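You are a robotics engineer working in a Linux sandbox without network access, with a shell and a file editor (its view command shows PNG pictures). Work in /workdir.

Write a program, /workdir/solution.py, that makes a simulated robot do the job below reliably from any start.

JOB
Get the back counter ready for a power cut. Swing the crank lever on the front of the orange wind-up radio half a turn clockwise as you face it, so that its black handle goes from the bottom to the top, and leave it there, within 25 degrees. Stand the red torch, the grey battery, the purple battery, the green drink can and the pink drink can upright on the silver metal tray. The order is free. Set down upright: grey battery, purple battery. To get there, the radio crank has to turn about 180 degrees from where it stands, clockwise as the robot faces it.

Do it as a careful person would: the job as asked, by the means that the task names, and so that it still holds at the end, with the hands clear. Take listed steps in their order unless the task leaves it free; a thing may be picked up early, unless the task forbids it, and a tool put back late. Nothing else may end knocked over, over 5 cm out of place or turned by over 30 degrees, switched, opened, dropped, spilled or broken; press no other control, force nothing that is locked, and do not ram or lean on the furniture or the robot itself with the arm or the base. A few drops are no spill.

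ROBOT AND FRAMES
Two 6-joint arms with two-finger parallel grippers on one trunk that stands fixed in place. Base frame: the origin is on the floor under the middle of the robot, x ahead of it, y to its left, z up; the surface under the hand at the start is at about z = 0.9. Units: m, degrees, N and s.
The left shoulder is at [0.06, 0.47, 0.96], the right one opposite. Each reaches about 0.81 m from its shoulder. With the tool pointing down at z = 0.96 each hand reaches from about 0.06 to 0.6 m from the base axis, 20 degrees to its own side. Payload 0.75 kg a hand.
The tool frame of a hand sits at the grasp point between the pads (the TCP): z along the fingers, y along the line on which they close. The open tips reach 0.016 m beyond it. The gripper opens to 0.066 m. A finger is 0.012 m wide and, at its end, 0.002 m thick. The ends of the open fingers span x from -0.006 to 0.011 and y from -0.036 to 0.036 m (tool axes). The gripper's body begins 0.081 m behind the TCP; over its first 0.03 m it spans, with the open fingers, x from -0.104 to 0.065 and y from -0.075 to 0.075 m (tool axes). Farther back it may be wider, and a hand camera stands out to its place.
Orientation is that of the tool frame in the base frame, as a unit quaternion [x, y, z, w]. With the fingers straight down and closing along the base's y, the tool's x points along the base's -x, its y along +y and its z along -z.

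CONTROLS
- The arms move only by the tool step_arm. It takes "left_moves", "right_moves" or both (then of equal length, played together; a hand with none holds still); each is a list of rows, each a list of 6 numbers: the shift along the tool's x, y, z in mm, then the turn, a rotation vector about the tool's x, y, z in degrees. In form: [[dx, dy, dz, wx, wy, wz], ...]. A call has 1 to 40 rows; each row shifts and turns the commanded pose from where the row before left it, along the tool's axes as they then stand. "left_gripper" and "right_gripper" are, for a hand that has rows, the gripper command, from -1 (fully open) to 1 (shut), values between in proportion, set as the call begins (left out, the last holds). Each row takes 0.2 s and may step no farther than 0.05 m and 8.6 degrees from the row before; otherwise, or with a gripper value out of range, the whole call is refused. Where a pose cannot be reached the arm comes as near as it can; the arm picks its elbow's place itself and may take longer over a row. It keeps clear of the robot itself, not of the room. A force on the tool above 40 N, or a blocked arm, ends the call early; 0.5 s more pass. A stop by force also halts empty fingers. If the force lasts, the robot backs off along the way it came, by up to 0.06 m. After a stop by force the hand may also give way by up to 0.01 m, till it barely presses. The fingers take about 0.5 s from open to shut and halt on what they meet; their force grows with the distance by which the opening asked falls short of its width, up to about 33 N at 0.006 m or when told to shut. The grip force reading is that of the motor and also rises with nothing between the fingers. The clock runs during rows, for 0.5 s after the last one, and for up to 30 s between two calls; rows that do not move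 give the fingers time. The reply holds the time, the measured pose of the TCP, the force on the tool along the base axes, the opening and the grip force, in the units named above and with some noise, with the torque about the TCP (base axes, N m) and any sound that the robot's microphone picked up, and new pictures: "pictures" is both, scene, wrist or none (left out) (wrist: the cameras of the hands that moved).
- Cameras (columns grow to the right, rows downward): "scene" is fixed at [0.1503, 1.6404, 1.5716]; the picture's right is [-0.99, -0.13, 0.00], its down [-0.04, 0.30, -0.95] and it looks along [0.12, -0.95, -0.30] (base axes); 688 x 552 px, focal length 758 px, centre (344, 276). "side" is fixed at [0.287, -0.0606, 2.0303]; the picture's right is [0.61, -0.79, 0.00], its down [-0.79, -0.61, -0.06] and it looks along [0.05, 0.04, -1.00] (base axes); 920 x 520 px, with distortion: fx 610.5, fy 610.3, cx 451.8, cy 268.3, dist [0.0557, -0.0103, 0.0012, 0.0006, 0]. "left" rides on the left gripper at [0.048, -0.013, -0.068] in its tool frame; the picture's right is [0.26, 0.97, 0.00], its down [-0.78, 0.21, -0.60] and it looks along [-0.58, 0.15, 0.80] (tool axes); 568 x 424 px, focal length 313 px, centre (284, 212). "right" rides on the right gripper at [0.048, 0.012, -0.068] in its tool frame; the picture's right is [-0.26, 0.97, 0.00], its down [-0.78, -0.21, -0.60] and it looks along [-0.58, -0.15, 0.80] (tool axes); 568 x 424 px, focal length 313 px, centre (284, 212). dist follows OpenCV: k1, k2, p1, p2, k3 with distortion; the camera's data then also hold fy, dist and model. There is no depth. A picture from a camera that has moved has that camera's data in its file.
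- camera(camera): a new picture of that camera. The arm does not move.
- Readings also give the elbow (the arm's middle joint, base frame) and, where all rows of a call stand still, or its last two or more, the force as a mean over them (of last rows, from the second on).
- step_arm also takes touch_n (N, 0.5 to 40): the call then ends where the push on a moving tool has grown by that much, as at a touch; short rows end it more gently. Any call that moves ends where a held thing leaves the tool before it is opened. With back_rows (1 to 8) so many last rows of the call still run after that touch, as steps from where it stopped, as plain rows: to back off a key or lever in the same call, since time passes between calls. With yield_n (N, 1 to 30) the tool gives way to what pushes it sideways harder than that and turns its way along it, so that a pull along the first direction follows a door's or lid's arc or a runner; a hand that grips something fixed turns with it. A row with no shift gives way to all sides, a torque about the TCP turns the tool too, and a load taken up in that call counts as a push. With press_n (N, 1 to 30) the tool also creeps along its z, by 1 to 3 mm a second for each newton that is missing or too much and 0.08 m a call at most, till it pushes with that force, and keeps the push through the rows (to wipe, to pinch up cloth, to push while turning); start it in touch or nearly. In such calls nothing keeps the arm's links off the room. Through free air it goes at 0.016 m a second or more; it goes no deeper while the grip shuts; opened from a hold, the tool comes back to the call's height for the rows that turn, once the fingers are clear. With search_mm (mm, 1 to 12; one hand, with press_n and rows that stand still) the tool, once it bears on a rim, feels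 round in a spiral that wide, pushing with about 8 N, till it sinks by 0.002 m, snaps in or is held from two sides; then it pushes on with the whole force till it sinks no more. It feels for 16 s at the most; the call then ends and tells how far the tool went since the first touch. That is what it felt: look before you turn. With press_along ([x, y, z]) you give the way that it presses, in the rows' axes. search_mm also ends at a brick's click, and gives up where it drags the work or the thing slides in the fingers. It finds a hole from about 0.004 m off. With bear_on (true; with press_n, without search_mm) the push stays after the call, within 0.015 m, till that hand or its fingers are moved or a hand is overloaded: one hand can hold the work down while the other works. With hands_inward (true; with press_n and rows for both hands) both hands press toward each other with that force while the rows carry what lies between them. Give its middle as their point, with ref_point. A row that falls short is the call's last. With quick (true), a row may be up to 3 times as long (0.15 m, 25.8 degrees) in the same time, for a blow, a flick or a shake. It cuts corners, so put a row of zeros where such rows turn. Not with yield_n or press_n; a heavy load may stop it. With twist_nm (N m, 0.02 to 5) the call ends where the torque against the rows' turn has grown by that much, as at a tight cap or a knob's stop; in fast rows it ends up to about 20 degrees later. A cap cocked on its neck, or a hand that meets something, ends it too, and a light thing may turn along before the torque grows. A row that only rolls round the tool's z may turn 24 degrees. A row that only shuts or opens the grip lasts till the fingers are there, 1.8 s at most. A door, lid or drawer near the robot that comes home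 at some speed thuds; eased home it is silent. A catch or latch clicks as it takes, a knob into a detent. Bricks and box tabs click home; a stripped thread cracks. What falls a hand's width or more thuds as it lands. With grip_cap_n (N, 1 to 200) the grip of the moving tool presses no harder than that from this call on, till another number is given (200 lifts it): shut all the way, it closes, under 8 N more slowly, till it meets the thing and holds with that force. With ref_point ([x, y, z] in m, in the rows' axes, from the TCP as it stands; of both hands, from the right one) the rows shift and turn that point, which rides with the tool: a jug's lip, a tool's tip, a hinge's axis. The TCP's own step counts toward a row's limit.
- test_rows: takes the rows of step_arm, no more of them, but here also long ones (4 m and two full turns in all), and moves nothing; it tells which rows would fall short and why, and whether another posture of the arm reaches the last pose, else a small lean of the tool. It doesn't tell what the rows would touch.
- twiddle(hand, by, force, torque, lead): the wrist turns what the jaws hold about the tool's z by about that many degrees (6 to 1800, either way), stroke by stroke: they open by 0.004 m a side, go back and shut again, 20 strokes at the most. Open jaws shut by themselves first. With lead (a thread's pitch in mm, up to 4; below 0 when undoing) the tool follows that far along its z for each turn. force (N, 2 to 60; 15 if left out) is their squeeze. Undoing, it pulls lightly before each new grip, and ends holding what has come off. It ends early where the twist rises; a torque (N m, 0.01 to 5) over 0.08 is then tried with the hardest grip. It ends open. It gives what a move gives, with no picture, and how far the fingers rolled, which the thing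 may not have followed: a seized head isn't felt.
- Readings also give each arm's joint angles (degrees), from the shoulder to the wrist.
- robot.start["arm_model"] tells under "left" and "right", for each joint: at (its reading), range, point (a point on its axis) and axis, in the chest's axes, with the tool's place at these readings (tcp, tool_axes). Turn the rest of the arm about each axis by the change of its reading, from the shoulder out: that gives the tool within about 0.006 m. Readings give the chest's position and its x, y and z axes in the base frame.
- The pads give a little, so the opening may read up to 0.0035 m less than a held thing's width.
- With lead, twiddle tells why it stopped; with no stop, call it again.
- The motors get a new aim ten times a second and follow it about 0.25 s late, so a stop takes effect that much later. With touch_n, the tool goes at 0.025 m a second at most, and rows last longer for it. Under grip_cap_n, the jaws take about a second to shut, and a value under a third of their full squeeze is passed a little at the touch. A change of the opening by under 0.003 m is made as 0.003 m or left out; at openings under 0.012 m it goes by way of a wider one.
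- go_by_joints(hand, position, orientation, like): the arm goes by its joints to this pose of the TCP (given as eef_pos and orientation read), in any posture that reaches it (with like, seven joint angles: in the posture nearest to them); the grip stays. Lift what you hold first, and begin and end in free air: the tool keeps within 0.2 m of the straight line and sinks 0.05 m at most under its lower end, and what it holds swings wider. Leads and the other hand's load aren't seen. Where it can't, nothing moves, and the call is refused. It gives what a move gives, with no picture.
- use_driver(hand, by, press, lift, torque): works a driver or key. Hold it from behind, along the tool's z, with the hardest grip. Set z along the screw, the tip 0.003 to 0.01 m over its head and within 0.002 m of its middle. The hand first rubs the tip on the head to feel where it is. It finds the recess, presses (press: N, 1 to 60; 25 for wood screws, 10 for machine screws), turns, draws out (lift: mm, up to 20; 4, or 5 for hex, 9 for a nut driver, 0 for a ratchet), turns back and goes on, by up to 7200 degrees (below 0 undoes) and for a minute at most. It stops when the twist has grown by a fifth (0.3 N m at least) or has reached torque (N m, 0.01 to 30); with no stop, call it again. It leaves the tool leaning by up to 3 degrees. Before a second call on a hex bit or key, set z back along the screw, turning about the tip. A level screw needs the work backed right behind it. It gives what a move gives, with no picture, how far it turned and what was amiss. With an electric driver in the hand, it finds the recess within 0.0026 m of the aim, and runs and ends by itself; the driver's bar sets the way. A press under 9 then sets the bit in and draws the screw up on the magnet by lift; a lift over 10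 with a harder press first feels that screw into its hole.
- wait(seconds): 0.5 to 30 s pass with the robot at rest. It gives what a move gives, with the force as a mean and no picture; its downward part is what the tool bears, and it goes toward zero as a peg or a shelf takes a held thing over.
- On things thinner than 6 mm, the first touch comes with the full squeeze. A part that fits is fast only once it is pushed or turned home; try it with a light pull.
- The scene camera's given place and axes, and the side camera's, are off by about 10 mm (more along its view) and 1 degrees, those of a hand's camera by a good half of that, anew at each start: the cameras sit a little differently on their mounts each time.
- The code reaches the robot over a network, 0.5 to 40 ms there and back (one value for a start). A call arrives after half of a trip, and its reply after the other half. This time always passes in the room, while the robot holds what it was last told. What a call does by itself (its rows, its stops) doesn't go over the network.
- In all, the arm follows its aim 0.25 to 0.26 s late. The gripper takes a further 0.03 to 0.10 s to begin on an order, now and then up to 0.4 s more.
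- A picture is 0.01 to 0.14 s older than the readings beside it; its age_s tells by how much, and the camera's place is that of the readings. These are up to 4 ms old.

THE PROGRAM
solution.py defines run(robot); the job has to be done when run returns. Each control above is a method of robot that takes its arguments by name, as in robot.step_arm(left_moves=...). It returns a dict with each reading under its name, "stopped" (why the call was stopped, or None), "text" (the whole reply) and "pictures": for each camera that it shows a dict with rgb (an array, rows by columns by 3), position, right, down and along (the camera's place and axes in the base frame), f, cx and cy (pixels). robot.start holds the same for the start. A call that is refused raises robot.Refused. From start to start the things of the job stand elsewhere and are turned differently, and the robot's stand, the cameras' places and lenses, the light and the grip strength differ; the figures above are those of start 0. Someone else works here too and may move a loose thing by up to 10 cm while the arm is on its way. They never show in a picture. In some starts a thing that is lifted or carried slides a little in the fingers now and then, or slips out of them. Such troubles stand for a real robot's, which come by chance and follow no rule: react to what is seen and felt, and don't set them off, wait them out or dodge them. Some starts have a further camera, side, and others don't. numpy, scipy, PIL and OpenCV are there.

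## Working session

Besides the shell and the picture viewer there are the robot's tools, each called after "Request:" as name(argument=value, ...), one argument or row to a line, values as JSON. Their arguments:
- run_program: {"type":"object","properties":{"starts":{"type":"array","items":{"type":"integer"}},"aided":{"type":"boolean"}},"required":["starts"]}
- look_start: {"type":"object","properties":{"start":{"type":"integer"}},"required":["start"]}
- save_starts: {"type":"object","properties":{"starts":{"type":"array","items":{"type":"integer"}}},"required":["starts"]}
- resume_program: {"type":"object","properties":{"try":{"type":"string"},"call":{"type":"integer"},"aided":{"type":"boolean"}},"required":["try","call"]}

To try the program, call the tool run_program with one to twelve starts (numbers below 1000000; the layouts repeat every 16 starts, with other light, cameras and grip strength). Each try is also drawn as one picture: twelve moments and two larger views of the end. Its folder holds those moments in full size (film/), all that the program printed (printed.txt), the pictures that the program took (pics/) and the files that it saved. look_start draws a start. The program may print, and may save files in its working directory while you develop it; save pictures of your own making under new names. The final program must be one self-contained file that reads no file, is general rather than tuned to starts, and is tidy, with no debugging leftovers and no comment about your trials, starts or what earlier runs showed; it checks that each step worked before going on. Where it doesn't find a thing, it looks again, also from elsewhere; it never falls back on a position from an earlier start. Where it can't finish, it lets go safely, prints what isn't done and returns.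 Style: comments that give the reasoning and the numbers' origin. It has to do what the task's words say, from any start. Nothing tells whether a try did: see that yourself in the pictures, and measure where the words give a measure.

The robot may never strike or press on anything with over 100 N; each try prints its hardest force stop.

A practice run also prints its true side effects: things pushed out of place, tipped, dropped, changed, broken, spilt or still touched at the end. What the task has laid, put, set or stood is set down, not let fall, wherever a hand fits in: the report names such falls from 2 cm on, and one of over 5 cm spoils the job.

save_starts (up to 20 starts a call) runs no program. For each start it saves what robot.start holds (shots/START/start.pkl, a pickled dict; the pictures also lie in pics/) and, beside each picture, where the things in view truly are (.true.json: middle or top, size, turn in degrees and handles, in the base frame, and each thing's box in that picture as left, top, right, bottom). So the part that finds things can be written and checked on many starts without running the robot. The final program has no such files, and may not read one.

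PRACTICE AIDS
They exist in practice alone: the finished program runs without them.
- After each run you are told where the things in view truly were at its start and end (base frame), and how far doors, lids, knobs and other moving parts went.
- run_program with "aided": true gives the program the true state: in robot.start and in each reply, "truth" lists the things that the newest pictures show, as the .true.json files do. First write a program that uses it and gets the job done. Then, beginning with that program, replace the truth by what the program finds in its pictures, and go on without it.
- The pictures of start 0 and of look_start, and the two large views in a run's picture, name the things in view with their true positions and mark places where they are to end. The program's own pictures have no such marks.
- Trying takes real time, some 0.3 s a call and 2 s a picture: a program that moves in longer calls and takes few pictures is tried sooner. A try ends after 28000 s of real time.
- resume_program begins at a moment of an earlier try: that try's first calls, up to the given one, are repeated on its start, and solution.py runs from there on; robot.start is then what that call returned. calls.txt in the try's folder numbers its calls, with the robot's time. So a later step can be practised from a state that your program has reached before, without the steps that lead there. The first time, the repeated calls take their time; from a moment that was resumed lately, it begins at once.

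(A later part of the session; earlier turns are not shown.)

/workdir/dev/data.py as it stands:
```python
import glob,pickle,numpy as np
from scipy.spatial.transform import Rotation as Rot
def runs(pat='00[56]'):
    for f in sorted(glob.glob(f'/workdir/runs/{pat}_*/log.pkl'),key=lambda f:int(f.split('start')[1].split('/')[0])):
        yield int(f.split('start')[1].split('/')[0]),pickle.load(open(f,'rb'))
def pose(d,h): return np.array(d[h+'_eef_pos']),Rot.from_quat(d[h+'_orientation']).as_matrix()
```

```bash
cd /workdir && cat src/90_job.py dev/hook.py
```

```text
# ---------------------------------------------------------------- the job

GRIP_FORCE = 20         # holds a full can well and doesn't dent it
SURVEY_HEIGHT = 1.27    # as high as the wrist can still look down from


def perch(hand, bearing):
    """High and drawn in, out of the other arm's way, with the camera toward a bearing."""
    return from_polar(hand, [0.2, bearing, SURVEY_HEIGHT, 0, 12, 0])


def viewpoint(hand, point, back, height, lean):
    span = point - SHOULDER[hand]
    return from_polar(hand, [np.clip(np.hypot(*span[:2]) - back, 0.19, 0.47), heading(span), height, 0, lean, 0])


class Job:
    def __init__(self, robot):
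        self.arms = {hand: Arm(robot, hand) for hand in HANDS}
        self.scene = Scene()

    def travel(self, arm, goal):
        obstacles = [*self.scene.fixtures(), *self.scene.prisms().values()]
        arm.follow(find_route(arm.hand, arm.pose, goal, hand_balls(arm.hand, arm.width), obstacles))

    def park(self, arm):
        goal = perch(arm.hand, heading(at_height(self.scene.tray, TOP) - SHOULDER[arm.hand]))
        if np.linalg.norm(goal[:3] - arm.pose[:3]) > 0.03:
            self.travel(arm, goal)

    def choose(self, hand):
        """The arm that is to work, with the other one out of its way."""
        for arm in self.arms.values():
            if arm.hand != hand:
                self.park(arm)
        return self.arms[hand]

    def survey(self):
        """Look over the whole counter from high up, where nothing can be hit."""
        scene, views = self.scene, []
        for arm in self.arms.values():
            shots = [(arm.picture, (arm.tcp, arm.axes))]
            for bearing in (50, 25, 0):
                goal = perch(arm.hand, INWARD[arm.hand] * bearing)
                if len(shots) == 1:
                    arm.shift(0.07 * UP, 0.15, rest=0)
                arm.follow(from_polar(arm.hand, np.linspace(to_polar(arm.hand, arm.pose), to_polar(arm.hand, goal), 9)),
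                           pictures="wrist")
                shots.append((arm.picture, (arm.tcp, arm.axes)))
            quality, mount = fit_mount([picture for picture, _ in shots], shots[-1][1])
            if quality > 0.3:
                arm.mount = mount
            views += [View(picture, pose, OPEN, arm.mount) for picture, pose in shots]
        radio = max((RadioSighting(view) for view in views[0::4] + views[1::4]), key=lambda sighting: sighting.score)
        scene.pivot, scene.pivot_error, scene.angle = radio.place, radio.error, radio.angle
        scene.tray = fit_box(views, "tray")[1]
        for name in ("basket", "cash box"):
            score, pose = fit_box(views, name)
            if score > 0.2:
                scene.boxes[name] = pose
        scene.see_things(views)
        self.view_tray()

    def view_tray(self):
        """Both hands look at the tray from close above; their errors partly cancel."""
        views = []
        for hand in HANDS:
            arm = self.choose(hand)
            self.travel(arm, viewpoint(hand, at_height(self.scene.tray, TOP), 0.12, 1.18, 8))
            views.append(arm.look())
        self.fits = [fit_box([view], "tray", self.scene.tray) for view in views]
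        self.scene.tray = np.mean([pose for _, pose in self.fits], 0)
        return self.scene.see_things(views)

    def open_steps(self):
        return [CRANK] * int(abs(self.scene.angle - 180) > 12) + [name for name in LOOKS if not self.scene.on_tray(name)]

    def preview(self, step):
        """A look from a safe height at what a step is about, and at what stands round it."""
        scene, arm = self.scene, self.choose(step.hand)
        if step.name == CRANK:
            self.travel(arm, viewpoint(arm.hand, scene.pivot, 0.22, 1.12, 30))
        else:
            self.travel(arm, viewpoint(arm.hand, scene.things[step.name].place, 0.12, 1.12, 20))
        view = arm.look()
        seen = scene.see_things([view])
        if not (scene.see_radio(view) if step.name == CRANK else step.name in seen):
            raise Setback(f"the {step.name} isn't where it was")

    # ---- the crank

    def swing_crank(self, step):
        """Stroke by stroke, with a close look before and after each."""
        scene, arm = self.scene, self.choose(step.hand)
        arm.fingers(KNOB_OPENING)
        for _ in range(5):
            swing, others, late = Swing(scene, arm.hand), list(scene.prisms().values()), scene.angle > 72
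            azimuth, lean = swing.hold(scene.angle, late, others)
            self.travel(arm, backed(make_poses(scene.pivot + handle_offset(scene.angle), azimuth, lean), 0.075))
            believed = scene.angle
            sighting = scene.see_radio(arm.look())
            if not sighting:
                raise Setback("the crank isn't in sight")
            if CRANK not in self.open_steps():
                return
            if abs(scene.angle - believed) < 15:
                self.stroke(arm, crank_poses(sighting.handle, scene.angle, azimuth, lean, late), late, swing, others)
        raise Setback("the crank doesn't get to the top")

    def stroke(self, arm, hold, late, swing, others):
        arm.follow(backed(hold, 0.05), 0.15)
        arm.follow(backed(hold, 0.032), 0.06)
        arm.settle(backed(hold, 0.032)[:3], [0.003, 0.003, 0.003])
        arm.follow(backed(arm.pose, -0.032), 0.05)
        arm.settle(hold[:3], [0.003, 0.003, 0.002])
        try:
            arm.fingers(0, 7, grip_cap_n=GRIP_FORCE)
            if not 0.015 < arm.width < 0.033:
                raise Setback("the crank's handle isn't in the fingers")
            # The handle doesn't spin on its lever, so it would roll out of a firm grip.
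            arm.fingers(0.027, 2)
            self.wind(arm, 180 if late else 90, late, swing, others)
        finally:
            arm.pose = np.r_[arm.tcp, arm.pose[3:]]
            arm.play([(arm.tcp, tool_axes(arm.pose))])
            arm.fingers(KNOB_OPENING)
            arm.follow(backed(arm.pose, 0.06), 0.08)

    def wind(self, arm, goal, late, swing, others):
        """Push the handle round to an angle. Each command lies on its circle a little ahead of it,
        and beyond that by as much as the arm gives way to the push that was last needed."""
        scene = self.scene
        centre, way = arm.tcp - CRANK_RADIUS * crank_arm(scene.angle), np.sign(goal - scene.angle)
        push, stalls = 3.0, 0
        for _ in range(40):
            before = scene.angle
            aim = before + 10 * way
            azimuth, lean = arm.pose[3:5] + np.clip(swing.hold(aim, late, others, arm.pose) - arm.pose[3:5], -3, 3)
            arm.pose = crank_poses(centre + CRANK_RADIUS * crank_arm(aim), aim, azimuth, lean, late)
            stopped = arm.play([arm.lean_on(arm.pose, push * crank_arm(aim + 90 * way))], 1)
            _, y, z = arm.tcp - centre
            scene.angle = (np.degrees(np.arctan2(y, -z)) + 90) % 360 - 90
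            stalls = stalls + 1 if way * (scene.angle - before) < 1 else 0
            if way * (scene.angle - goal) > -1 or stalls > 7:
                return
            push = 0.7 * push if stopped else np.clip(arm.push() @ crank_arm(scene.angle + 90 * way), 0, 35)

    # ---- the five things

    def stand_on_tray(self, step):
        scene, arm = self.scene, self.choose(step.hand)
        thing = scene.things[step.name]
        solid, grip = thing.solid, GRIPS[thing.solid]
        arm.fingers(grip.opening)
        self.travel(arm, lookout(solid, step.take))
        sighting = scene.see_things([arm.look()]).get(step.name)
        if not sighting:
            raise Setback(f"the {step.name} isn't where it was")
        if level_distance(sighting.place, step.take) > 0.02:
            return
        self.pick(arm, thing, sighting, step.take)
        self.carry(arm, thing, step.put)
        self.set_down(arm, thing)

    def pick(self, arm, thing, sighting, grasp):
        solid, grip = thing.solid, GRIPS[thing.solid]
        grasp = np.r_[sighting.foot + sighting.axis * grip.height, grasp[3:]]
        over = above(solid, grasp)
        arm.follow(over, 0.08)
        arm.settle(over[:3], [0.003, 0.0012, 0.01])
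        self.check = fit_standing(arm.look(), thing.name, sighting.place, 0.004)
        arm.shift(grasp[:3] - over[:3], 0.05)
        if arm.tcp[2] - grasp[2] > 0.014:
            arm.follow(over, 0.08)
            raise Setback(f"a finger came down on the {thing.name}")
        arm.settle(grasp[:3], [0.004, 0.003, 0.003])
        arm.fingers(0, 7, grip_cap_n=GRIP_FORCE)
        if abs(arm.width - grip.width + 0.001) > 0.006:
            arm.fingers(grip.opening)
            arm.follow(over, 0.08)
            raise Setback(f"the {thing.name} isn't in the fingers")
        self.grasp_height = arm.tcp[2]
        arm.rise(self.grasp_height + CARRY_HEIGHT)

    def carry(self, arm, thing, put):
        scene, solid, grip = self.scene, thing.solid, GRIPS[thing.solid]
        heights = np.linspace(0.5 * solid.radius, solid.height - 0.5 * solid.radius, 5) - grip.height
        load = np.c_[heights[:, None] * arm.axes[2], np.full(5, solid.radius)]
        obstacles = [*scene.fixtures(), *scene.prisms(thing.name).values()]
        goal = np.r_[put[:2], arm.pose[2], put[3:]]
        arm.follow(find_route(arm.hand, arm.pose, goal, np.r_[hand_balls(arm.hand, arm.width), load], obstacles, scene.edge()), 0.09)
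        arm.settle(goal[:3], [0.006, 0.006, 1.0])

    def set_down(self, arm, thing):
        scene, solid, grip = self.scene, thing.solid, GRIPS[thing.solid]
        start, limit = arm.tcp[2], arm.pose[2] - 0.045
        while arm.tcp[2] > min(start - 0.005, self.grasp_height + 0.022) and arm.pose[2] > limit:
            arm.shift(-0.012 * UP, 0.04, rest=1)
        heights = [arm.tcp[2] + 0.005, arm.tcp[2]]
        while len(heights) < 3 or heights[-3] - heights[-1] > 0.003:
            arm.shift(-0.005 * UP, 0.03, rest=1)
            heights.append(arm.tcp[2])
        put = np.r_[arm.tcp, arm.pose[3:]]
        thing.place, thing.error = at_height(arm.tcp, TOP), 0.008
        arm.fingers(grip.opening)
        arm.rise(above(solid, put)[2])
        arm.follow(shifted(lookout(solid, put), SAG * UP), 0.08)
        if thing.name not in scene.see_things([arm.look()]):
            raise Setback(f"the {thing.name} doesn't stand where it was put")

    def work(self):
        self.survey()
        for _ in range(12):
            todo = self.open_steps()
            if not todo:
                break
            try:
                step = plan(self.scene, todo)[1][0]
                self.preview(step)
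                step = plan(self.scene, todo, step.name)[1][0]
                (self.swing_crank if step.name == CRANK else self.stand_on_tray)(step)
            except Setback as why:
                print("Setback:", why)
                break
        self.view_tray()
        for arm in self.arms.values():
            self.park(arm)


def run(robot):
    Job(robot).work()

# ================= DEBUG HOOK
import pickle, time, traceback
np.set_printoptions(precision=3, suppress=True, linewidth=220)
_LOG=[]; _F=open('trace.txt','w'); _T={}
def dbg(*a): print('[%d]'%len(_LOG),*a,file=_F,flush=True)
def mm(v): return '('+' '.join('%.1f'%(1000*x) for x in np.ravel(v))+')'
class _Rob:
    def __init__(s,r): s.r=r; s.start=r.start; s.Refused=r.Refused; s.keep('start',{},r.start)
    def keep(s,name,kw,rep):
        _LOG.append((name,kw,rep)); _T['last']=rep
        if rep.get('truth'): _T['truth']=rep['truth']
        if rep.get('stopped'): dbg('STOPPED',rep['stopped'][16:110])
        return rep
    def __getattr__(s,name): return lambda **kw: s.keep(name,kw,getattr(s.r,name)(**kw))
_TN={'red torch':'torch','grey battery':'torch battery','purple battery':'torch battery','green can':'drink can','pink can':'drink can'}
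def _near(name,p):
    c=[t for t in _T.get('truth',[]) if t['name']==_TN.get(name,name)]
    return min(c,key=lambda t:level_distance(t['centre'],p)) if c else None
def _wrap(cls,name,after=None,before=None):
    f=getattr(cls,name)
    def g(s,*a,**k):
        if before: before(s,*a,**k)
        r=f(s,*a,**k)
        if after: after(s,r,*a,**k)
        return r
    setattr(cls,name,g)
def _play(s,r,*a,**k):
    L=_T['last']; import inspect
    who=[f.function for f in inspect.stack(0)[2:9] if f.function not in('g','follow')][:2]
    dbg('  ',s.hand[0],'/'.join(who[::-1]),'t%.0f'%L['time'],'(%.0f %.0f %.1f)'%tuple(1000*s.tcp),'lag',mm(s.tcp-s.command[0]),'r%.1f'%np.degrees(np.linalg.norm(turn_vector(s.axes@s.command[1].T))),'F','%.0f,%.0f,%.0f'%tuple(L[s.hand+'_ft_force']),'w%.1f g%.0f'%(1000*s.width,L[s.hand+'_finger_force']),*(['ang %.0f'%_T['job'].scene.angle,'push',s.push().round(),s.pose[3:].round()] if 'wind' in who else []))
_wrap(Arm,'play',_play)
def _st(s,r,views):
    for n,g in r.items():
        t=_near(n,g.place)
        dbg('see',n,'%.2f seen %.2f rng %.2f'%(g.score,g.seen,g.range),'at',mm(s.things[n].place[:2]),*(['err',mm((g.place-t['centre'])[:2]),'tilt',t['tilt']] if t else []),'axis',np.degrees(g.axis[:2]).round(1))
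_wrap(Scene,'see_things',_st)
def _sr(s,r,view):
    t=_near('radio crank',s.pivot)
    dbg('radio',r and ('%.2f %.0f'%(r.score,r.angle),mm(r.place)),*([t['now'],mm(r.handle-t['handles'][0])] if t and r else []))
_wrap(Scene,'see_radio',_sr)
def _vt(s,r):
    t=_near('baking tray',s.scene.tray); T=s.scene.tray
    dbg('tray',T,*([mm(T[:2]-t['centre'][:2]),'%.1f'%((np.degrees(T[2])-t['yaw']+90)%180-90)] if t else []),s.scene.boxes,s.scene.pivot)
def _vt2(s,r):
    _vt(s,r); t=_near('baking tray',s.scene.tray)
    if t: dbg('trayfits',*['%.2f %s %.1f |'%(q,mm(T[:2]-t['centre'][:2]),(np.degrees(T[2])-t['yaw']+90)%180-90) for q,T in s.fits])
_wrap(Job,'view_tray',_vt2,lambda s:_vt(s,None))
_plan=plan
def plan(scene,todo,*a):
    c,st=r=_plan(scene,todo,*a); dbg('PLAN %.2f'%c,[x.name[:6]+x.hand[0] for x in st],st[0].take,st[0].put); return r
_run=run
def run(robot):
    _wrap(Job,'__init__',lambda s,r,*a:_T.__setitem__('job',s))
    try: _run(_Rob(robot))
    except Exception: dbg(traceback.format_exc()); raise
    finally:
        pickle.dump(_LOG,open('log.pkl','wb')); print('calls',len(_LOG),'time',_T['last']['time'],'cpu %.0f'%time.process_time())
def _pk(s,r,arm,thing,sighting,grasp):
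    c=s.check; h=GRIPS[thing.solid].height; side=tool_axes(grasp)[:,1]
    d=(c.foot+c.axis*h)-(sighting.foot+sighting.axis*h)
    dbg('hover check %.2f seen %.2f'%(c.score,c.seen),'side',mm(d@side),'ahead',mm(d@np.cross(side,UP)),'up',mm(d[2]))
_wrap(Job,'pick',_pk)
```

```bash
cd /workdir && ls runs | tail -20 && ls runs/011_start2* runs/011_start2*/film && cat tools/show.py tools/build.sh dev/lib.py
```

```text
006_start12
006_start13
006_start14
006_start15
006_start16
006_start20
006_start6
006_start7
006_start8
006_start9
007_start1
007_start2
007_start3
008_start4
009_start4
010_start4
011_start11
011_start13
011_start2
011_start4
runs/011_start2:
calls.txt
film
film.png
log.pkl
pics
printed.txt
solution.py
trace.txt

runs/011_start2/film:
00_0s.png
01_17s.png
02_55s.png
03_77s.png
04_95s.png
05_112s.png
06_132s.png
07_155s.png
08_183s.png
09_215s.png
10_255s.png
11_296s.png
import sys,cv2,glob,os
sys.path.insert(0,'/workdir/tools')
from mont import mont
# show.py run out cols scale pattern...
run,out,cols,sc=sys.argv[1:5]
ims=[]
for pat in sys.argv[5:]:
    for f in sorted(glob.glob(f'/workdir/runs/{run}*/pics/{pat}.png')):
        i=cv2.imread(f); cv2.putText(i,os.path.basename(f)[:-4],(5,20),0,0.6,(0,255,255),2); ims.append(i)
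cv2.imwrite('/workdir/view/'+out,mont(ims,int(cols),float(sc)))
print(len(ims))
#!/bin/bash
cd /workdir
if [ "$1" = final ]; then cat src/[0-9]*.py > solution.py; else cat src/[0-9]*.py dev/hook.py > solution.py; fi
python -m py_compile solution.py && wc -l solution.py
import sys,glob; sys.path.insert(0,'/workdir/dev')
from data import *
from viz import mont
for f in sorted(glob.glob('/workdir/src/[1-7]*.py')): exec(compile(open(f).read(),f,'exec'))
MO=pickle.load(open('/workdir/dev/mounts3.pkl','rb'))
np.set_printoptions(precision=3,suppress=True,linewidth=200)
def line(im,v,a,b,col): cv2.line(im,tuple(np.int32(np.clip(v.project(a),-3000,3000)*16-8)),tuple(np.int32(np.clip(v.project(b),-3000,3000)*16-8)),col,1,cv2.LINE_AA,4)
def draw_pts(im,v,X,T,w,col=(0,255,0)):
    for x,t,k in zip(X[0],T[0],np.broadcast_to(w,X.shape[:2])[0]):
        if k>0: line(im,v,x-t*.3,x+t*.3,col)
def draw(im,v,g,col=(0,255,0)):
    draw_pts(im,v,*LOOKS[g.name][0].outline(v.eye,g.foot[None],g.axis[None]),col)
    cv2.putText(im,'%s %.2f %.2f'%(g.name[:2]+g.name[-3],g.edges,g.colour),tuple(np.int32(np.clip(v.project(g.foot),12,400+0*v.centre))),0,.45,(255,255,0),1)
TN={'red torch':'torch','grey battery':'torch battery','purple battery':'torch battery','green can':'drink can','pink can':'drink can'}
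```

View /workdir/start0/pics/000_scene.png

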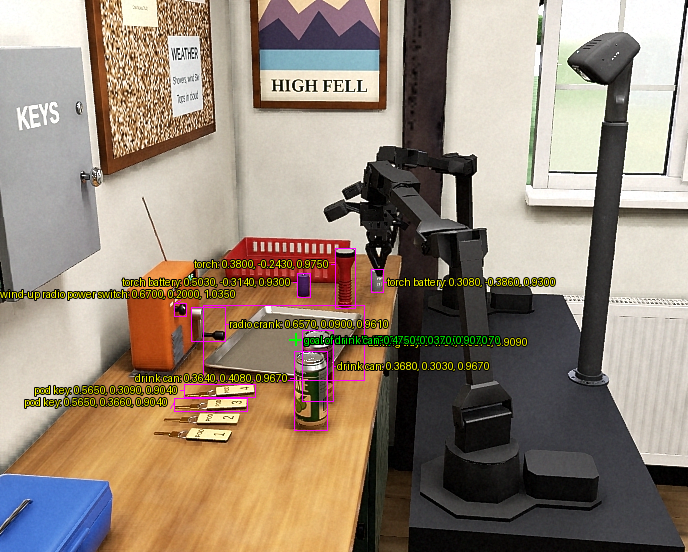

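```bash
cd /workdir && grep -n "radio\|PLAN\|STOPPED" runs/011_start13/trace.txt | cut -c1-170 | head -40; awk -v a=17 -v b=75 -F'[][]' '$2>=a&&$2<=b' runs/011_start13/trace.txt | grep -v "/look t" | cut -c1-170 | head -80
```

```text
25:[15] PLAN 2.18 ['crankl', 'red tor', 'purpler', 'grey br', 'green l', 'pink cl'] None None
30:[18] radio ('0.57 4', '(746.3 83.7 985.0)') 0.0 (1.7 -2.1 2.1)
31:[18] PLAN 2.33 ['crankl', 'red tor', 'purpler', 'grey br', 'green l', 'pink cl'] None None
35:[21] radio ('0.65 -1', '(746.0 98.2 985.0)') 0.0 (7.5 7.5 0.6)
55:[41] STOPPED  (left hand): the force on the tool passed its limit at 40 N (the readings are from after the 
57:[42] STOPPED  (left hand): the force on the tool passed its limit at 40 N (the readings are from after the 
59:[43] STOPPED  (left hand): the force on the tool passed its limit at 40 N (the readings are from after the 
62:[45] STOPPED  (left hand): the force on the tool passed its limit at 40 N (the readings are from after the 
66:[48] STOPPED  (left hand): the force on the tool passed its limit at 40 N (the readings are from after the 
68:[49] STOPPED  (left hand): the force on the tool passed its limit at 40 N (the readings are from after the 
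71:[51] STOPPED  (left hand): the force on the tool passed its limit at 40 N (the readings are from after the 
75:[54] STOPPED  (left hand): the arm was blocked (hand on something outside); the commanded pose is now the m
79:[57] STOPPED  (left hand): the arm was blocked (hand on something outside); the commanded pose is now the m
87:[63] radio ('0.66 64', '(744.0 99.1 985.0)') 65.2 (5.7 9.9 1.8)
101:[77] STOPPED  (left hand): the arm was blocked (hand on something outside); the commanded pose is now the m
105:[80] STOPPED  (left hand): the arm was blocked (hand on something outside); the commanded pose is now the m
108:[82] STOPPED  (left hand): the arm was blocked (hand on something outside); the commanded pose is now the m
112:[85] STOPPED  (left hand): the arm was blocked (hand on something outside); the commanded pose is now the m
120:[91] radio ('0.65 71', '(743.9 98.2 985.0)') 70.4 (6.4 9.3 2.1)
134:[105] STOPPED  (left hand): the arm was blocked (hand on something outside); the commanded pose is now the m
138:[108] STOPPED  (left hand): the arm was blocked (hand on something outside); the commanded pose is now the m
142:[111] STOPPED  (left hand): the arm was blocked (hand on something outside); the commanded pose is now the m
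149:[116] radio ('0.70 89', '(743.3 100.3 985.0)') 90.2 (4.7 10.4 1.9)
174:[140] radio ('0.68 164', '(743.3 98.3 985.0)') 165.6 (3.8 9.9 -1.3)
[17]    l preview/travel t76 (471 248 1112.5) lag (-2.2 0.7 -7.5) r0.8 F -15,7,-11 w66.0 g0
[18] see purple battery 1.27 seen 0.60 rng 0.54 at (605.4 -148.6) err (9.5 -10.1) tilt 0 axis [0.5 1.3]
[18] radio ('0.57 4', '(746.3 83.7 985.0)') 0.0 (1.7 -2.1 2.1)
[18] PLAN 2.33 ['crankl', 'red tor', 'purpler', 'grey br', 'green l', 'pink cl'] None None
[19]    l swing_crank/fingers t81 (472 248 1112.5) lag (-2.1 1.1 -7.5) r0.7 F -8,4,-4 w46.0 g0
[20]    l swing_crank/travel t84 (620 112 965.0) lag (0.8 2.4 -7.6) r0.5 F -15,12,4 w46.0 g0
[21] radio ('0.65 -1', '(746.0 98.2 985.0)') 0.0 (7.5 7.5 0.6)
[22]    l swing_crank/stroke t88 (638 111 952.5) lag (-2.2 -0.9 -8.1) r0.4 F -15,11,4 w46.0 g0
[23]    l swing_crank/stroke t89 (652 105 944.4) lag (-2.0 -2.1 -7.2) r0.6 F -16,14,3 w46.0 g0
[24]    l settle/shift t90 (653 107 942.3) lag (-2.2 -1.5 -15.1) r0.8 F -14,11,-1 w46.0 g0
[25]    l settle/shift t91 (654 107 947.4) lag (-1.9 -1.8 -17.5) r0.7 F -13,10,-2 w46.0 g0
[26]    l settle/shift t92 (654 107 947.5) lag (-2.0 -1.5 -20.8) r1.0 F -11,9,-2 w46.0 g0
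[27]    l settle/shift t93 (654 107 947.4) lag (-2.2 -1.4 -24.2) r1.2 F -9,8,-3 w46.0 g0
[28]    l settle/shift t94 (654 107 947.7) lag (-2.4 -1.4 -27.3) r1.6 F -8,6,-6 w46.0 g0
[29]    l settle/shift t95 (654 107 949.1) lag (-1.9 -1.3 -29.1) r1.7 F -8,7,-6 w46.0 g0
[30]    l swing_crank/stroke t97 (680 97 954.1) lag (-2.7 -2.0 -8.1) r0.5 F -22,17,0 w46.0 g0
[31]    l settle/shift t98 (681 97 949.4) lag (-1.5 -2.2 -2.8) r0.5 F -3,2,5 w46.0 g0
[32]    l settle/shift t99 (682 96 938.4) lag (-0.2 -2.9 -3.8) r0.4 F -7,6,3 w46.0 g0
[33]    l settle/shift t100 (682 97 936.7) lag (1.2 -2.8 -3.3) r0.4 F 7,-6,5 w46.0 g0
[34]    l stroke/fingers t103 (682 97 935.7) lag (1.2 -2.6 -4.3) r0.5 F -4,2,3 w21.4 g17
[35]    l stroke/fingers t104 (682 96 935.4) lag (0.8 -3.1 -4.6) r0.8 F -2,1,1 w27.2 g0
[36]    l stroke/wind t106 (682 99 935.9) lag (-2.6 -11.2 -1.0) r1.8 F 6,-8,4 w27.8 g2 ang -1 push [-9. 10.  2.] [-17.  60.  -1.]
[37]    l stroke/wind t107 (682 104 933.9) lag (-10.3 -22.7 -7.9) r2.4 F -0,-7,0 w28.4 g3 ang 2 push [-6. 14.  4.] [-15.  60.   4.]
[38]    l stroke/wind t108 (682 106 931.7) lag (-14.0 -31.4 -17.2) r2.9 F 16,-24,-1 w28.8 g4 ang 7 push [-10.  21.   7.] [-15.  60.   8.]
[39]    l stroke/wind t108 (684 110 933.1) lag (-18.8 -41.9 -25.2) r4.0 F 13,-27,-4 w29.2 g6 ang 9 push [-14.  28.  10.] [-15.  60.  10.]
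[40]    l stroke/wind t109 (694 131 936.1) lag (-15.4 -35.1 -37.5) r3.8 F 18,-27,-9 w29.0 g5 ang 13 push [-14.  24.  13.] [-15.  60.  14.]
[41] STOPPED  (left hand): the force on the tool passed its limit at 40 N (the readings are from after the 
[41]    l stroke/wind t111 (693 142 955.9) lag (0.0 0.0 0.0) r0.0 F -15,11,1 w27.4 g1 ang 35 push [ 0. -0.  0.] [-15.  63.  38.]
[42] STOPPED  (left hand): the force on the tool passed its limit at 40 N (the readings are from after the 
[42]    l stroke/wind t112 (691 147 955.1) lag (0.0 0.0 0.0) r0.0 F -4,3,1 w27.5 g1 ang 57 push [ 0. -0.  0.] [-12.  66.  64.]
[43] STOPPED  (left hand): the force on the tool passed its limit at 40 N (the readings are from after the 
[43]    l stroke/wind t114 (688 147 957.3) lag (0.0 0.0 0.0) r0.0 F -10,6,1 w27.6 g1 ang 59 push [ 0. -0.  0.] [-10.  69.  67.]
[44]    l stroke/wind t115 (688 147 960.3) lag (2.0 -2.5 -37.8) r2.4 F 26,-16,-16 w27.8 g2 ang 61 push [-18.  10.  12.] [-10.  70.  69.]
[45] STOPPED  (left hand): the force on the tool passed its limit at 40 N (the readings are from after the 
[45]    l stroke/wind t116 (688 147 960.3) lag (0.0 0.0 0.0) r0.0 F -4,2,1 w27.4 g0 ang 63 push [ 0. -0.  0.] [-10.  70.  72.]
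[46]    l stroke/wind t117 (687 147 960.5) lag (0.9 -3.0 -44.8) r3.4 F 24,-18,-17 w27.8 g2 ang 63 push [-18.  10.  14.] [-10.  70.  72.]
[47]    l stroke/wind t118 (687 148 960.3) lag (-0.7 -5.6 -66.2) r5.5 F 20,-17,-21 w28.1 g3 ang 63 push [-22.  14.  21.] [-10.  70.  72.]
[48] STOPPED  (left hand): the force on the tool passed its limit at 40 N (the readings are from after the 
[48]    l stroke/wind t119 (687 148 959.6) lag (0.0 0.0 0.0) r0.0 F -7,5,-0 w27.2 g0 ang 64 push [ 0. -0.  0.] [-10.  70.  72.]
[49] STOPPED  (left hand): the force on the tool passed its limit at 40 N (the readings are from after the 
[49]    l stroke/wind t120 (687 148 959.4) lag (0.0 0.0 0.0) r0.0 F -8,5,-1 w27.2 g0 ang 63 push [ 0. -0.  0.] [-10.  70.  72.]
[50]    l stroke/wind t121 (686 148 960.5) lag (-0.3 -2.2 -48.6) r3.7 F 27,-16,-20 w27.6 g1 ang 63 push [-14.   8.  15.] [-10.  70.  72.]
[51] STOPPED  (left hand): the force on the tool passed its limit at 40 N (the readings are from after the 
[51]    l stroke/wind t122 (686 149 959.6) lag (0.0 0.0 0.0) r0.0 F -9,6,-0 w27.2 g0 ang 64 push [ 0. -0.  0.] [-10.  70.  73.]
[52]    l stroke/wind t123 (686 149 960.6) lag (-0.4 -1.9 -48.8) r3.9 F 20,-14,-19 w27.7 g1 ang 63 push [-14.   8.  15.] [-10.  70.  72.]
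[53]    l stroke/wind t124 (686 149 960.9) lag (-1.5 -4.4 -65.5) r5.1 F 15,-12,-22 w27.8 g2 ang 64 push [-18.  11.  20.] [-10.  70.  73.]
[54] STOPPED  (left hand): the arm was blocked (hand on something outside); the commanded pose is now the m
[54]    l stroke/wind t126 (686 148 960.5) lag (0.0 0.0 0.0) r0.0 F -9,6,1 w27.2 g0 ang 64 push [ 0. -0.  0.] [-10.  70.  73.]
[55]    l stroke/wind t127 (686 149 961.0) lag (-1.3 -4.0 -62.6) r5.1 F 11,-9,-22 w28.3 g3 ang 64 push [-17.  11.  19.] [-10.  70.  73.]
[56]    l stroke/wind t128 (686 149 961.3) lag (-2.2 -6.8 -81.7) r6.9 F 17,-14,-26 w28.9 g5 ang 65 push [-23.  15.  25.] [-10.  70.  74.]
[57] STOPPED  (left hand): the arm was blocked (hand on something outside); the commanded pose is now the m
[57]    l stroke/wind t129 (686 149 961.7) lag (0.0 0.0 0.0) r0.0 F -8,6,0 w27.2 g0 ang 65 push [ 0. -0.  0.] [-10.  70.  74.]
[58]    l stroke/wind t130 (687 149 962.6) lag (-1.1 -5.7 -76.2) r6.1 F 14,-12,-26 w28.2 g3 ang 65 push [-22.  14.  23.] [-10.  70.  74.]
[59]    l swing_crank/stroke t131 (687 147 963.3) lag (0.3 -1.4 0.7) r0.5 F -3,-2,1 w28.1 g3
[60]    l stroke/fingers t133 (688 148 964.0) lag (1.2 -0.3 1.4) r0.6 F -3,0,1 w46.1 g0
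[61]    l swing_crank/stroke t135 (634 158 968.9) lag (3.1 -0.1 -14.2) r0.6 F 19,-12,-5 w46.1 g0
[62]    l swing_crank/travel t141 (610 156 1000.8) lag (-0.2 -0.3 10.4) r1.5 F -6,4,4 w46.1 g0
[63] radio ('0.66 64', '(744.0 99.1 985.0)') 65.2 (5.7 9.9 1.8)
[64]    l swing_crank/stroke t146 (631 154 990.4) lag (-1.3 0.5 7.5) r1.0 F -14,8,3 w46.1 g0
[65]    l swing_crank/stroke t148 (648 151 983.8) lag (-1.6 1.3 7.0) r1.1 F -16,10,1 w46.1 g0
[66]    l settle/shift t149 (649 150 978.5) lag (-1.3 1.0 7.4) r1.0 F -16,10,3 w46.1 g0
[67]    l swing_crank/stroke t151 (678 144 969.1) lag (-2.0 0.3 8.9) r1.1 F -18,10,4 w46.1 g0
[68]    l settle/shift t152 (678 144 965.0) lag (-1.6 0.1 7.4) r0.9 F -16,9,4 w46.1 g0
[69]    l stroke/fingers t154 (679 144 963.9) lag (-1.0 0.1 6.3) r0.8 F -18,11,3 w23.0 g17
[70]    l stroke/fingers t156 (679 144 963.9) lag (-1.0 0.1 6.3) r0.8 F -18,11,3 w27.0 g0
[71]    l stroke/wind t157 (679 146 961.1) lag (-1.5 -1.7 -20.5) r1.3 F 3,-3,-8 w27.1 g0 ang 64 push [-3.  3.  6.] [-10.  70.  73.]
[72]    l stroke/wind t158 (679 148 964.5) lag (-2.6 -1.9 -27.5) r2.4 F -0,-2,-9 w27.4 g1 ang 63 push [-2.  2.  8.] [-10.  70.  72.]
[73]    l stroke/wind t159 (679 147 965.0) lag (-2.8 -3.0 -36.0) r2.7 F 3,-5,-13 w27.6 g2 ang 67 push [-5.  4. 11.] [-10.  70.  76.]
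[74]    l stroke/wind t160 (680 147 965.3) lag (-3.3 -4.0 -46.3) r3.9 F 2,-5,-15 w28.1 g3 ang 67 push [-7.  6. 14.] [-10.  70.  76.]
[75]    l stroke/wind t161 (680 147 966.9) lag (-3.7 -5.2 -56.8) r4.7 F 0,-4,-18 w29.3 g7 ang 67 push [-10.   8.  17.] [-10.  70.  77.]
```

```bash
cd /workdir && python - <<'E'
import pickle,json
s=pickle.load(open('shots/13/start.pkl','rb'))
print(s.keys())
print(json.dumps(s['arm_model']['left'],default=str)[:1800])
import glob
for f in sorted(glob.glob('shots/13/pics/*.true.json'))[:4]:
    for t in json.load(open(f)) if isinstance(json.load(open(f)),list) else json.load(open(f)).get('things',[]):
        if 'crank' in t['name'] or 'tray' in t['name']: print(f[-25:],t)
E
```

```text
dict_keys(['stopped', 'text', 'time', 'left_eef_pos', 'left_orientation', 'left_ft_force', 'left_wrist_torque', 'left_width', 'left_finger_force', 'left_joint angles', 'left_elbow', 'right_eef_pos', 'right_orientation', 'right_ft_force', 'right_wrist_torque', 'right_width', 'right_finger_force', 'right_joint angles', 'right_elbow', 'chest position', 'chest axes', 'pictures', 'arm_model'])
{"at": [49.53, 5.98, 0.0, 64.88, 0.03, 109.89, 49.45], "range": [[-175.0, 175.0], [-104.0, 70.0], [0.0, 0.0], [2.0, 178.0], [-175.0, 175.0], [-105.0, 126.0], [-175.0, 175.0]], "point": [[0.06, 0.47, -0.048], [0.06, 0.47, 0.0], [0.06, 0.47, 0.0], [0.1187, 0.4011, 0.2922], [0.2414, 0.2574, 0.3577], [0.3027, 0.1855, 0.3905], [0.3017, 0.1865, 0.2858]], "axis": [[0.0, 0.0, -1.0], [0.7608, 0.649, 0.0], [0.0, 0.0, 0.0], [0.7608, 0.649, 0.0], [-0.6131, 0.7188, -0.3278], [0.7609, 0.6489, -0.0005], [0.0089, -0.0098, 0.9999]], "slides": [false, false, false, false, false, false, false], "tcp": [0.301, 0.1875, 0.1908], "tool_axes": [[-1.0, 0.0007, 0.0081], [0.0008, 1.0, 0.0098], [-0.0081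, 0.0098, -0.9999]]}
3/pics/000_left.true.json {'name': 'radio crank', 'centre': [0.707, 0.09, 0.961], 'handles': [[0.673, 0.09, 0.935]], 'moves': 'turns', 'axis': [1.0, 0.0, 0.0], 'pivot': [0.735, 0.09, 0.985], 'now': 0.0, 'shut_open': [0.0, 360.0], 'box': [128, 296, 158, 367]}
3/pics/000_left.true.json {'name': 'baking tray', 'centre': [0.486, 0.162, 0.909], 'size': [0.39, 0.27, 0.018], 'yaw': 19.0, 'tilt': 0, 'foot_top_z': [0.9, 0.918], 'box': [25, 14, 328, 310]}
/pics/000_right.true.json {'name': 'radio crank', 'centre': [0.707, 0.09, 0.961], 'handles': [[0.673, 0.09, 0.935]], 'moves': 'turns', 'axis': [1.0, 0.0, 0.0], 'pivot': [0.735, 0.09, 0.985], 'now': 0.0, 'shut_open': [0.0, 360.0], 'box': [486, 364, 516, 422]}
/pics/000_right.true.json {'name': 'baking tray', 'centre': [0.486, 0.162, 0.909], 'size': [0.39, 0.27, 0.018], 'yaw': 19.0, 'tilt': 0, 'foot_top_z': [0.9, 0.918], 'box': [370, 9, 568, 301]}
/pics/000_scene.true.json {'name': 'radio crank', 'centre': [0.707, 0.09, 0.961], 'handles': [[0.673, 0.09, 0.935]], 'moves': 'turns', 'axis': [1.0, 0.0, 0.0], 'pivot': [0.735, 0.09, 0.985], 'now': 0.0, 'shut_open': [0.0, 360.0], 'box': [557, 285, 625, 343]}
/pics/000_scene.true.json {'name': 'baking tray', 'centre': [0.486, 0.162, 0.909], 'size': [0.39, 0.27, 0.018], 'yaw': 19.0, 'tilt': 0, 'foot_top_z': [0.9, 0.918], 'box': [284, 273, 593, 366]}
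3/pics/000_side.true.json {'name': 'radio crank', 'centre': [0.707, 0.09, 0.961], 'handles': [[0.673, 0.09, 0.935]], 'moves': 'turns', 'axis': [1.0, 0.0, 0.0], 'pivot': [0.735, 0.09, 0.985], 'now': 0.0, 'shut_open': [0.0, 360.0], 'box': [364, 445, 401, 500]}
3/pics/000_side.true.json {'name': 'baking tray', 'centre': [0.486, 0.162, 0.909], 'size': [0.39, 0.27, 0.018], 'yaw': 19.0, 'tilt': 0, 'foot_top_z': [0.9, 0.918], 'box': [389, 234, 569, 488]}
```

```bash
cd /workdir && sed -n '1,3p;52,60p' runs/011_start13/calls.txt | cut -c1-260; python - <<'E'
import pickle
L=pickle.load(open('runs/011_start13/log.pkl','rb'))
for k in (40,53,56):
    print(k,L[k][2]['text'][:900]); print({a:b for a,b in L[k][1].items()})
E
awk -v a=75 -v b=140 -F'[][]' '$2>=a&&$2<=b' runs/011_start13/trace.txt | grep  "wind" | cut -c1-150 | sed 's/stroke\/wind//'
```

```text
1 1.4 s step_arm
2 5.2 s step_arm
3 7.3 s step_arm
52 124.3 s step_arm
53 125.6 s step_arm
54 126.7 s step_arm
55 127.7 s step_arm
56 128.7 s step_arm
57 129.8 s step_arm
58 131.1 s step_arm
59 132.7 s step_arm
60 134.6 s step_arm
40 time: 110.9
left_eef_pos: [0.6926, 0.1425, 0.9559]
left_orientation: [0.341, 0.775, 0.088, 0.524]
left_ft_force: [-14.8, 10.8, 1.1]
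left_wrist_torque: [-0.11, -0.19, -0.35]
left_width: 0.0274
left_finger_force: 0.6
left_joint angles: [31.7, 44.5, 0.0, 62.9, -59.5, 18.3, 32.7]
left_elbow: [0.2753, 0.3373, 1.132]
right_eef_pos: [0.1701, -0.3105, 1.2494]
right_orientation: [-0.462, 0.88, 0.053, 0.099]
right_ft_force: [0.4, -2.3, -3.5]
right_wrist_torque: [0.24, -0.11, 0.09]
right_width: 0.066
right_finger_force: 0.0
right_joint angles: [55.2, -27.0, 0.0, 77.8, 0.2, 116.4, -0.1]
right_elbow: [0.0129, -0.538, 1.2539]
left joints allow a turn about the tool's z of: [210.0, -140.0]
chest position: [0.0, 0.0001, 0.9601]
chest axes: [[1.0, 0.0001, 0.0], [-0.0001, 1.0, 0.0], [0.0, 0.0, 1.0]]
stops so far: 1, the hardest at 40 N
stopped in row 5 (left hand): the force on the tool passed its limit a
{'left_moves': [[-7.530588449767905, 1.5834061097917218, -5.8414678559932405, -0.26832486465378486, -1.4010510624598473, 5.9737094509207225], [-7.4637293869666035, 2.3927467157670645, -5.6486450422400285, -0.26832486465378486, -1.4010510624598473, 5.9737094509207225], [-7.30832693002981, 3.189583289326332, -5.454777717300412, -0.26832486465378486, -1.4010510624598473, 5.9737094509207225], [-7.066164977320828, 3.9647687713598003, -5.262091326064232, -0.26832486465378486, -1.4010510624598473, 5.9737094509207225], [0.0, 0.0, 0.0, 0.0, 0.0, 0.0]]}
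53 time: 125.6
left_eef_pos: [0.6857, 0.1485, 0.9605]
left_orientation: [0.545, 0.615, 0.301, 0.484]
left_ft_force: [-8.6, 5.9, 0.6]
left_wrist_torque: [0.08, -0.08, -0.02]
left_width: 0.0272
left_finger_force: 0.0
left_joint angles: [33.4, 43.1, 0.0, 68.0, -87.1, 22.2, 22.2]
left_elbow: [0.2669, 0.333, 1.138]
right_eef_pos: [0.17, -0.3105, 1.2494]
right_orientation: [-0.462, 0.88, 0.053, 0.099]
right_ft_force: [1.5, -2.6, -4.3]
right_wrist_torque: [0.2, -0.05, 0.08]
right_width: 0.066
right_finger_force: 0.0
right_joint angles: [55.2, -27.0, 0.0, 77.8, 0.2, 116.4, -0.1]
right_elbow: [0.0129, -0.538, 1.2539]
left joints allow a turn about the tool's z of: [200.0, -150.0]
chest position: [0.0, 0.0001, 0.9601]
chest axes: [[1.0, 0.0, 0.0], [0.0, 1.0, 0.0], [0.0, 0.0, 1.0]]
stops so far: 8, the hardest at 40 N
stopped in row 2 (left hand): the arm was blocked (hand on something outside); the c
{'left_moves': [[-3.1147884215979014, 19.5473645853259, -4.779110191266387, -1.612788837891647, -0.4726902539391705, -0.5588907521011618], [0.0, 0.0, 0.0, 0.0, 0.0, 0.0]]}
56 time: 128.7
left_eef_pos: [0.6858, 0.1487, 0.9617]
left_orientation: [0.548, 0.615, 0.303, 0.48]
left_ft_force: [-8.5, 5.6, 0.4]
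left_wrist_torque: [-0.03, -0.01, 0.02]
left_width: 0.0272
left_finger_force: 0.1
left_joint angles: [33.3, 43.0, 0.0, 67.7, -85.3, 22.4, 19.9]
left_elbow: [0.2669, 0.3342, 1.139]
right_eef_pos: [0.17, -0.3105, 1.2494]
right_orientation: [-0.462, 0.88, 0.053, 0.099]
right_ft_force: [0.9, -1.3, -3.5]
right_wrist_torque: [0.19, -0.08, 0.06]
right_width: 0.066
right_finger_force: 0.2
right_joint angles: [55.2, -27.0, 0.0, 77.8, 0.2, 116.4, -0.1]
right_elbow: [0.0129, -0.538, 1.2539]
left joints allow a turn about the tool's z of: [190.0, -150.0]
chest position: [0.0, 0.0001, 0.9601]
chest axes: [[1.0, 0.0, 0.0], [0.0, 1.0, 0.0], [0.0, 0.0, 1.0]]
stops so far: 9, the hardest at 40 N
stopped in row 2 (left hand): the arm was blocked (hand on something outside); the 
{'left_moves': [[-3.7414811883521484, 23.187338292311704, -5.768233956872924, -1.9132863327516985, -0.5611588185490465, -0.59083542656043], [0.0, 0.0, 0.0, 0.0, 0.0, 0.0]]}
[75]    l  t161 (680 147 966.9) lag (-3.7 -5.2 -56.8) r4.7 F 0,-4,-18 w29.3 g7 ang 67 push [-10.   8.  17.] [-10.  70.  77.]
[76]    l  t162 (680 147 967.8) lag (-3.1 -6.6 -69.8) r5.5 F 12,-13,-22 w29.2 g6 ang 69 push [-15.  11.  21.] [-10.  70.  78.]
[77]    l  t163 (680 147 966.9) lag (0.0 0.0 0.0) r0.0 F -10,6,-0 w27.0 g0 ang 70 push [ 0. -0.  0.] [-10.  70.  79.]
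[78]    l  t164 (680 146 968.5) lag (-3.2 -6.5 -61.8) r5.4 F -5,-0,-19 w29.6 g8 ang 69 push [-13.  10.  19.] [-10.  70.  78.]
[79]    l  t165 (680 146 969.0) lag (-2.9 -7.6 -77.6) r6.8 F -6,-2,-25 w29.6 g7 ang 70 push [-19.  14.  24.] [-10.  70.  80.]
[80]    l  t166 (680 146 969.0) lag (0.0 0.0 0.0) r0.0 F -4,1,-1 w27.4 g0 ang 71 push [ 0. -0.  0.] [-10.  70.  80.]
[81]    l  t167 (681 146 969.4) lag (-2.5 -7.4 -69.8) r6.0 F 18,-17,-24 w28.7 g4 ang 71 push [-18.  13.  21.] [-10.  70.  80.]
[82]    l  t169 (680 145 969.0) lag (0.0 0.0 0.0) r0.0 F -7,5,0 w27.2 g0 ang 71 push [ 0. -0.  0.] [-10.  70.  80.]
[83]    l  t170 (681 145 969.5) lag (-2.2 -7.3 -63.8) r5.3 F 3,-7,-20 w28.4 g4 ang 70 push [-17.  12.  20.] [-10.  70.  80.]
[84]    l  t171 (681 145 970.1) lag (-2.4 -8.8 -81.8) r7.0 F 2,-5,-27 w29.4 g6 ang 71 push [-22.  16.  25.] [-10.  70.  80.]
[85]    l  t172 (680 145 969.8) lag (0.0 0.0 0.0) r0.0 F -4,2,0 w27.7 g1 ang 72 push [ 0. -0.  0.] [-10.  70.  81.]
[86]    l  t173 (681 145 970.5) lag (-2.2 -8.1 -73.8) r6.0 F 21,-18,-25 w29.2 g6 ang 71 push [-20.  14.  23.] [-10.  70.  81.]
[98]    l  t198 (679 147 968.1) lag (-0.9 -0.9 -20.0) r1.6 F -4,2,-6 w26.9 g0 ang 71 push [-3.  2.  6.] [-10.  70.  80.]
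[99]    l  t200 (680 148 970.6) lag (-0.8 -1.0 -27.7) r2.0 F 3,-4,-8 w27.8 g2 ang 70 push [-5.  3.  8.] [-10.  70.  79.]
[100]    l  t200 (680 147 970.9) lag (-1.5 -1.7 -38.2) r3.0 F 6,-6,-13 w27.6 g2 ang 73 push [-6.  4. 11.] [-10.  70.  82.]
[101]    l  t202 (680 147 971.1) lag (-2.0 -2.4 -49.1) r4.2 F -2,-3,-16 w27.8 g3 ang 73 push [-8.  6. 15.] [-10.  70.  82.]
[102]    l  t202 (681 148 973.0) lag (-1.4 -2.8 -59.1) r4.9 F -1,-0,-18 w28.8 g6 ang 73 push [-12.   8.  18.] [-10.  70.  83.]
[103]    l  t203 (681 147 973.4) lag (-0.8 -3.0 -72.2) r6.2 F 3,-4,-22 w28.7 g5 ang 75 push [-17.  10.  22.] [-10.  70.  85.]
[104]    l  t204 (682 147 974.9) lag (0.2 -3.7 -86.2) r7.3 F 9,-8,-26 w28.8 g5 ang 76 push [-22.  13.  26.] [-10.  70.  85.]
[105]    l  t205 (682 147 976.2) lag (0.0 0.0 0.0) r0.0 F 1,-1,-1 w27.6 g2 ang 77 push [ 0. -0.  0.] [-10.  70.  87.]
[106]    l  t206 (682 147 978.2) lag (2.0 -1.3 -73.4) r6.7 F 4,-2,-22 w28.8 g6 ang 79 push [-21.  11.  22.] [-10.  70.  89.]
[107]    l  t208 (684 146 981.8) lag (4.8 -1.0 -84.7) r7.6 F 14,-9,-27 w28.7 g5 ang 81 push [-29.  15.  25.] [-10.  70.  91.]
[108]    l  t209 (683 146 982.4) lag (0.0 0.0 0.0) r0.0 F 5,-5,0 w27.6 g2 ang 85 push [ 0. -0.  0.] [-10.  70.  95.]
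[109]    l  t210 (683 145 982.5) lag (4.9 1.0 -71.5) r6.3 F 14,-6,-23 w27.8 g3 ang 86 push [-24.  11.  21.] [-10.  70.  96.]
[110]    l  t211 (684 145 985.0) lag (6.5 1.2 -81.3) r7.2 F 15,-9,-24 w28.7 g5 ang 86 push [-29.  14.  24.] [-10.  70.  96.]
[111]    l  t212 (683 144 985.9) lag (0.0 0.0 0.0) r0.0 F 3,-2,-1 w27.8 g3 ang 89 push [ 0. -0.  0.] [-10.  70.  99.]
[124]    l  t239 (666 142 979.1) lag (-10.4 -8.6 -25.1) r34.5 F -1,2,-9 w26.6 g0 ang 89 push [12. -1.  6.] [-10.  72. -81.]
[125]    l  t240 (670 142 983.9) lag (-7.5 -9.5 -22.9) r34.3 F 20,-14,-8 w27.4 g2 ang 80 push [5. 3. 6.] [-10.  75. -90.]
[126]    l  t241 (669 142 982.7) lag (-7.5 -7.9 -31.2) r34.5 F 7,-3,-12 w27.1 g2 ang 86 push [5. 2. 9.] [-10.  75. -84.]
[127]    l  t242 (669 142 983.5) lag (-7.6 -8.1 -36.7) r34.7 F -0,5,-11 w27.6 g3 ang 85 push [ 4.  3. 10.] [-10.  75. -85.]
[128]    l  t243 (669 141 983.9) lag (-7.3 -7.7 -42.8) r34.3 F -6,10,-13 w28.2 g5 ang 86 push [ 3.  3. 12.] [-10.  75. -84.]
[129]    l  t244 (669 141 984.6) lag (-7.0 -7.2 -48.7) r34.1 F -9,11,-13 w28.8 g6 ang 86 push [ 2.  4. 14.] [-10.  75. -84.]
[130]    l  t245 (670 141 986.4) lag (-5.9 -6.4 -53.4) r34.4 F -8,14,-14 w29.2 g7 ang 87 push [-1.  4. 15.] [-10.  75. -83.]
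[131]    l  t246 (671 139 997.9) lag (-3.7 -6.6 -48.4) r34.6 F -3,13,-14 w28.6 g5 ang 90 push [-4.  5. 14.] [-10.  72. -80.]
[132]    l  t247 (668 134 1008.1) lag (-4.4 -2.7 -36.6) r33.9 F -8,18,-9 w28.1 g4 ang 107 push [ 6. -1. 10.] [-10.  70. -63.]
[133]    l  t249 (667 127 1016.4) lag (-3.9 0.1 -26.8) r33.0 F 8,1,-2 w28.4 g5 ang 124 push [ 9. -4.  7.] [-10.  73. -46.]
[134]    l  t250 (664 120 1021.1) lag (-5.2 5.8 -22.5) r32.8 F -6,18,1 w28.1 g4 ang 141 push [ 21. -13.   6.] [-10.  75. -31.]
[135]    l  t251 (638 74 1016.5) lag (-23.7 -17.7 -32.2) r33.7 F -10,8,2 w26.6 g0 ang 153 push [33. -9.  9.] [-13.  75. -20.]
```

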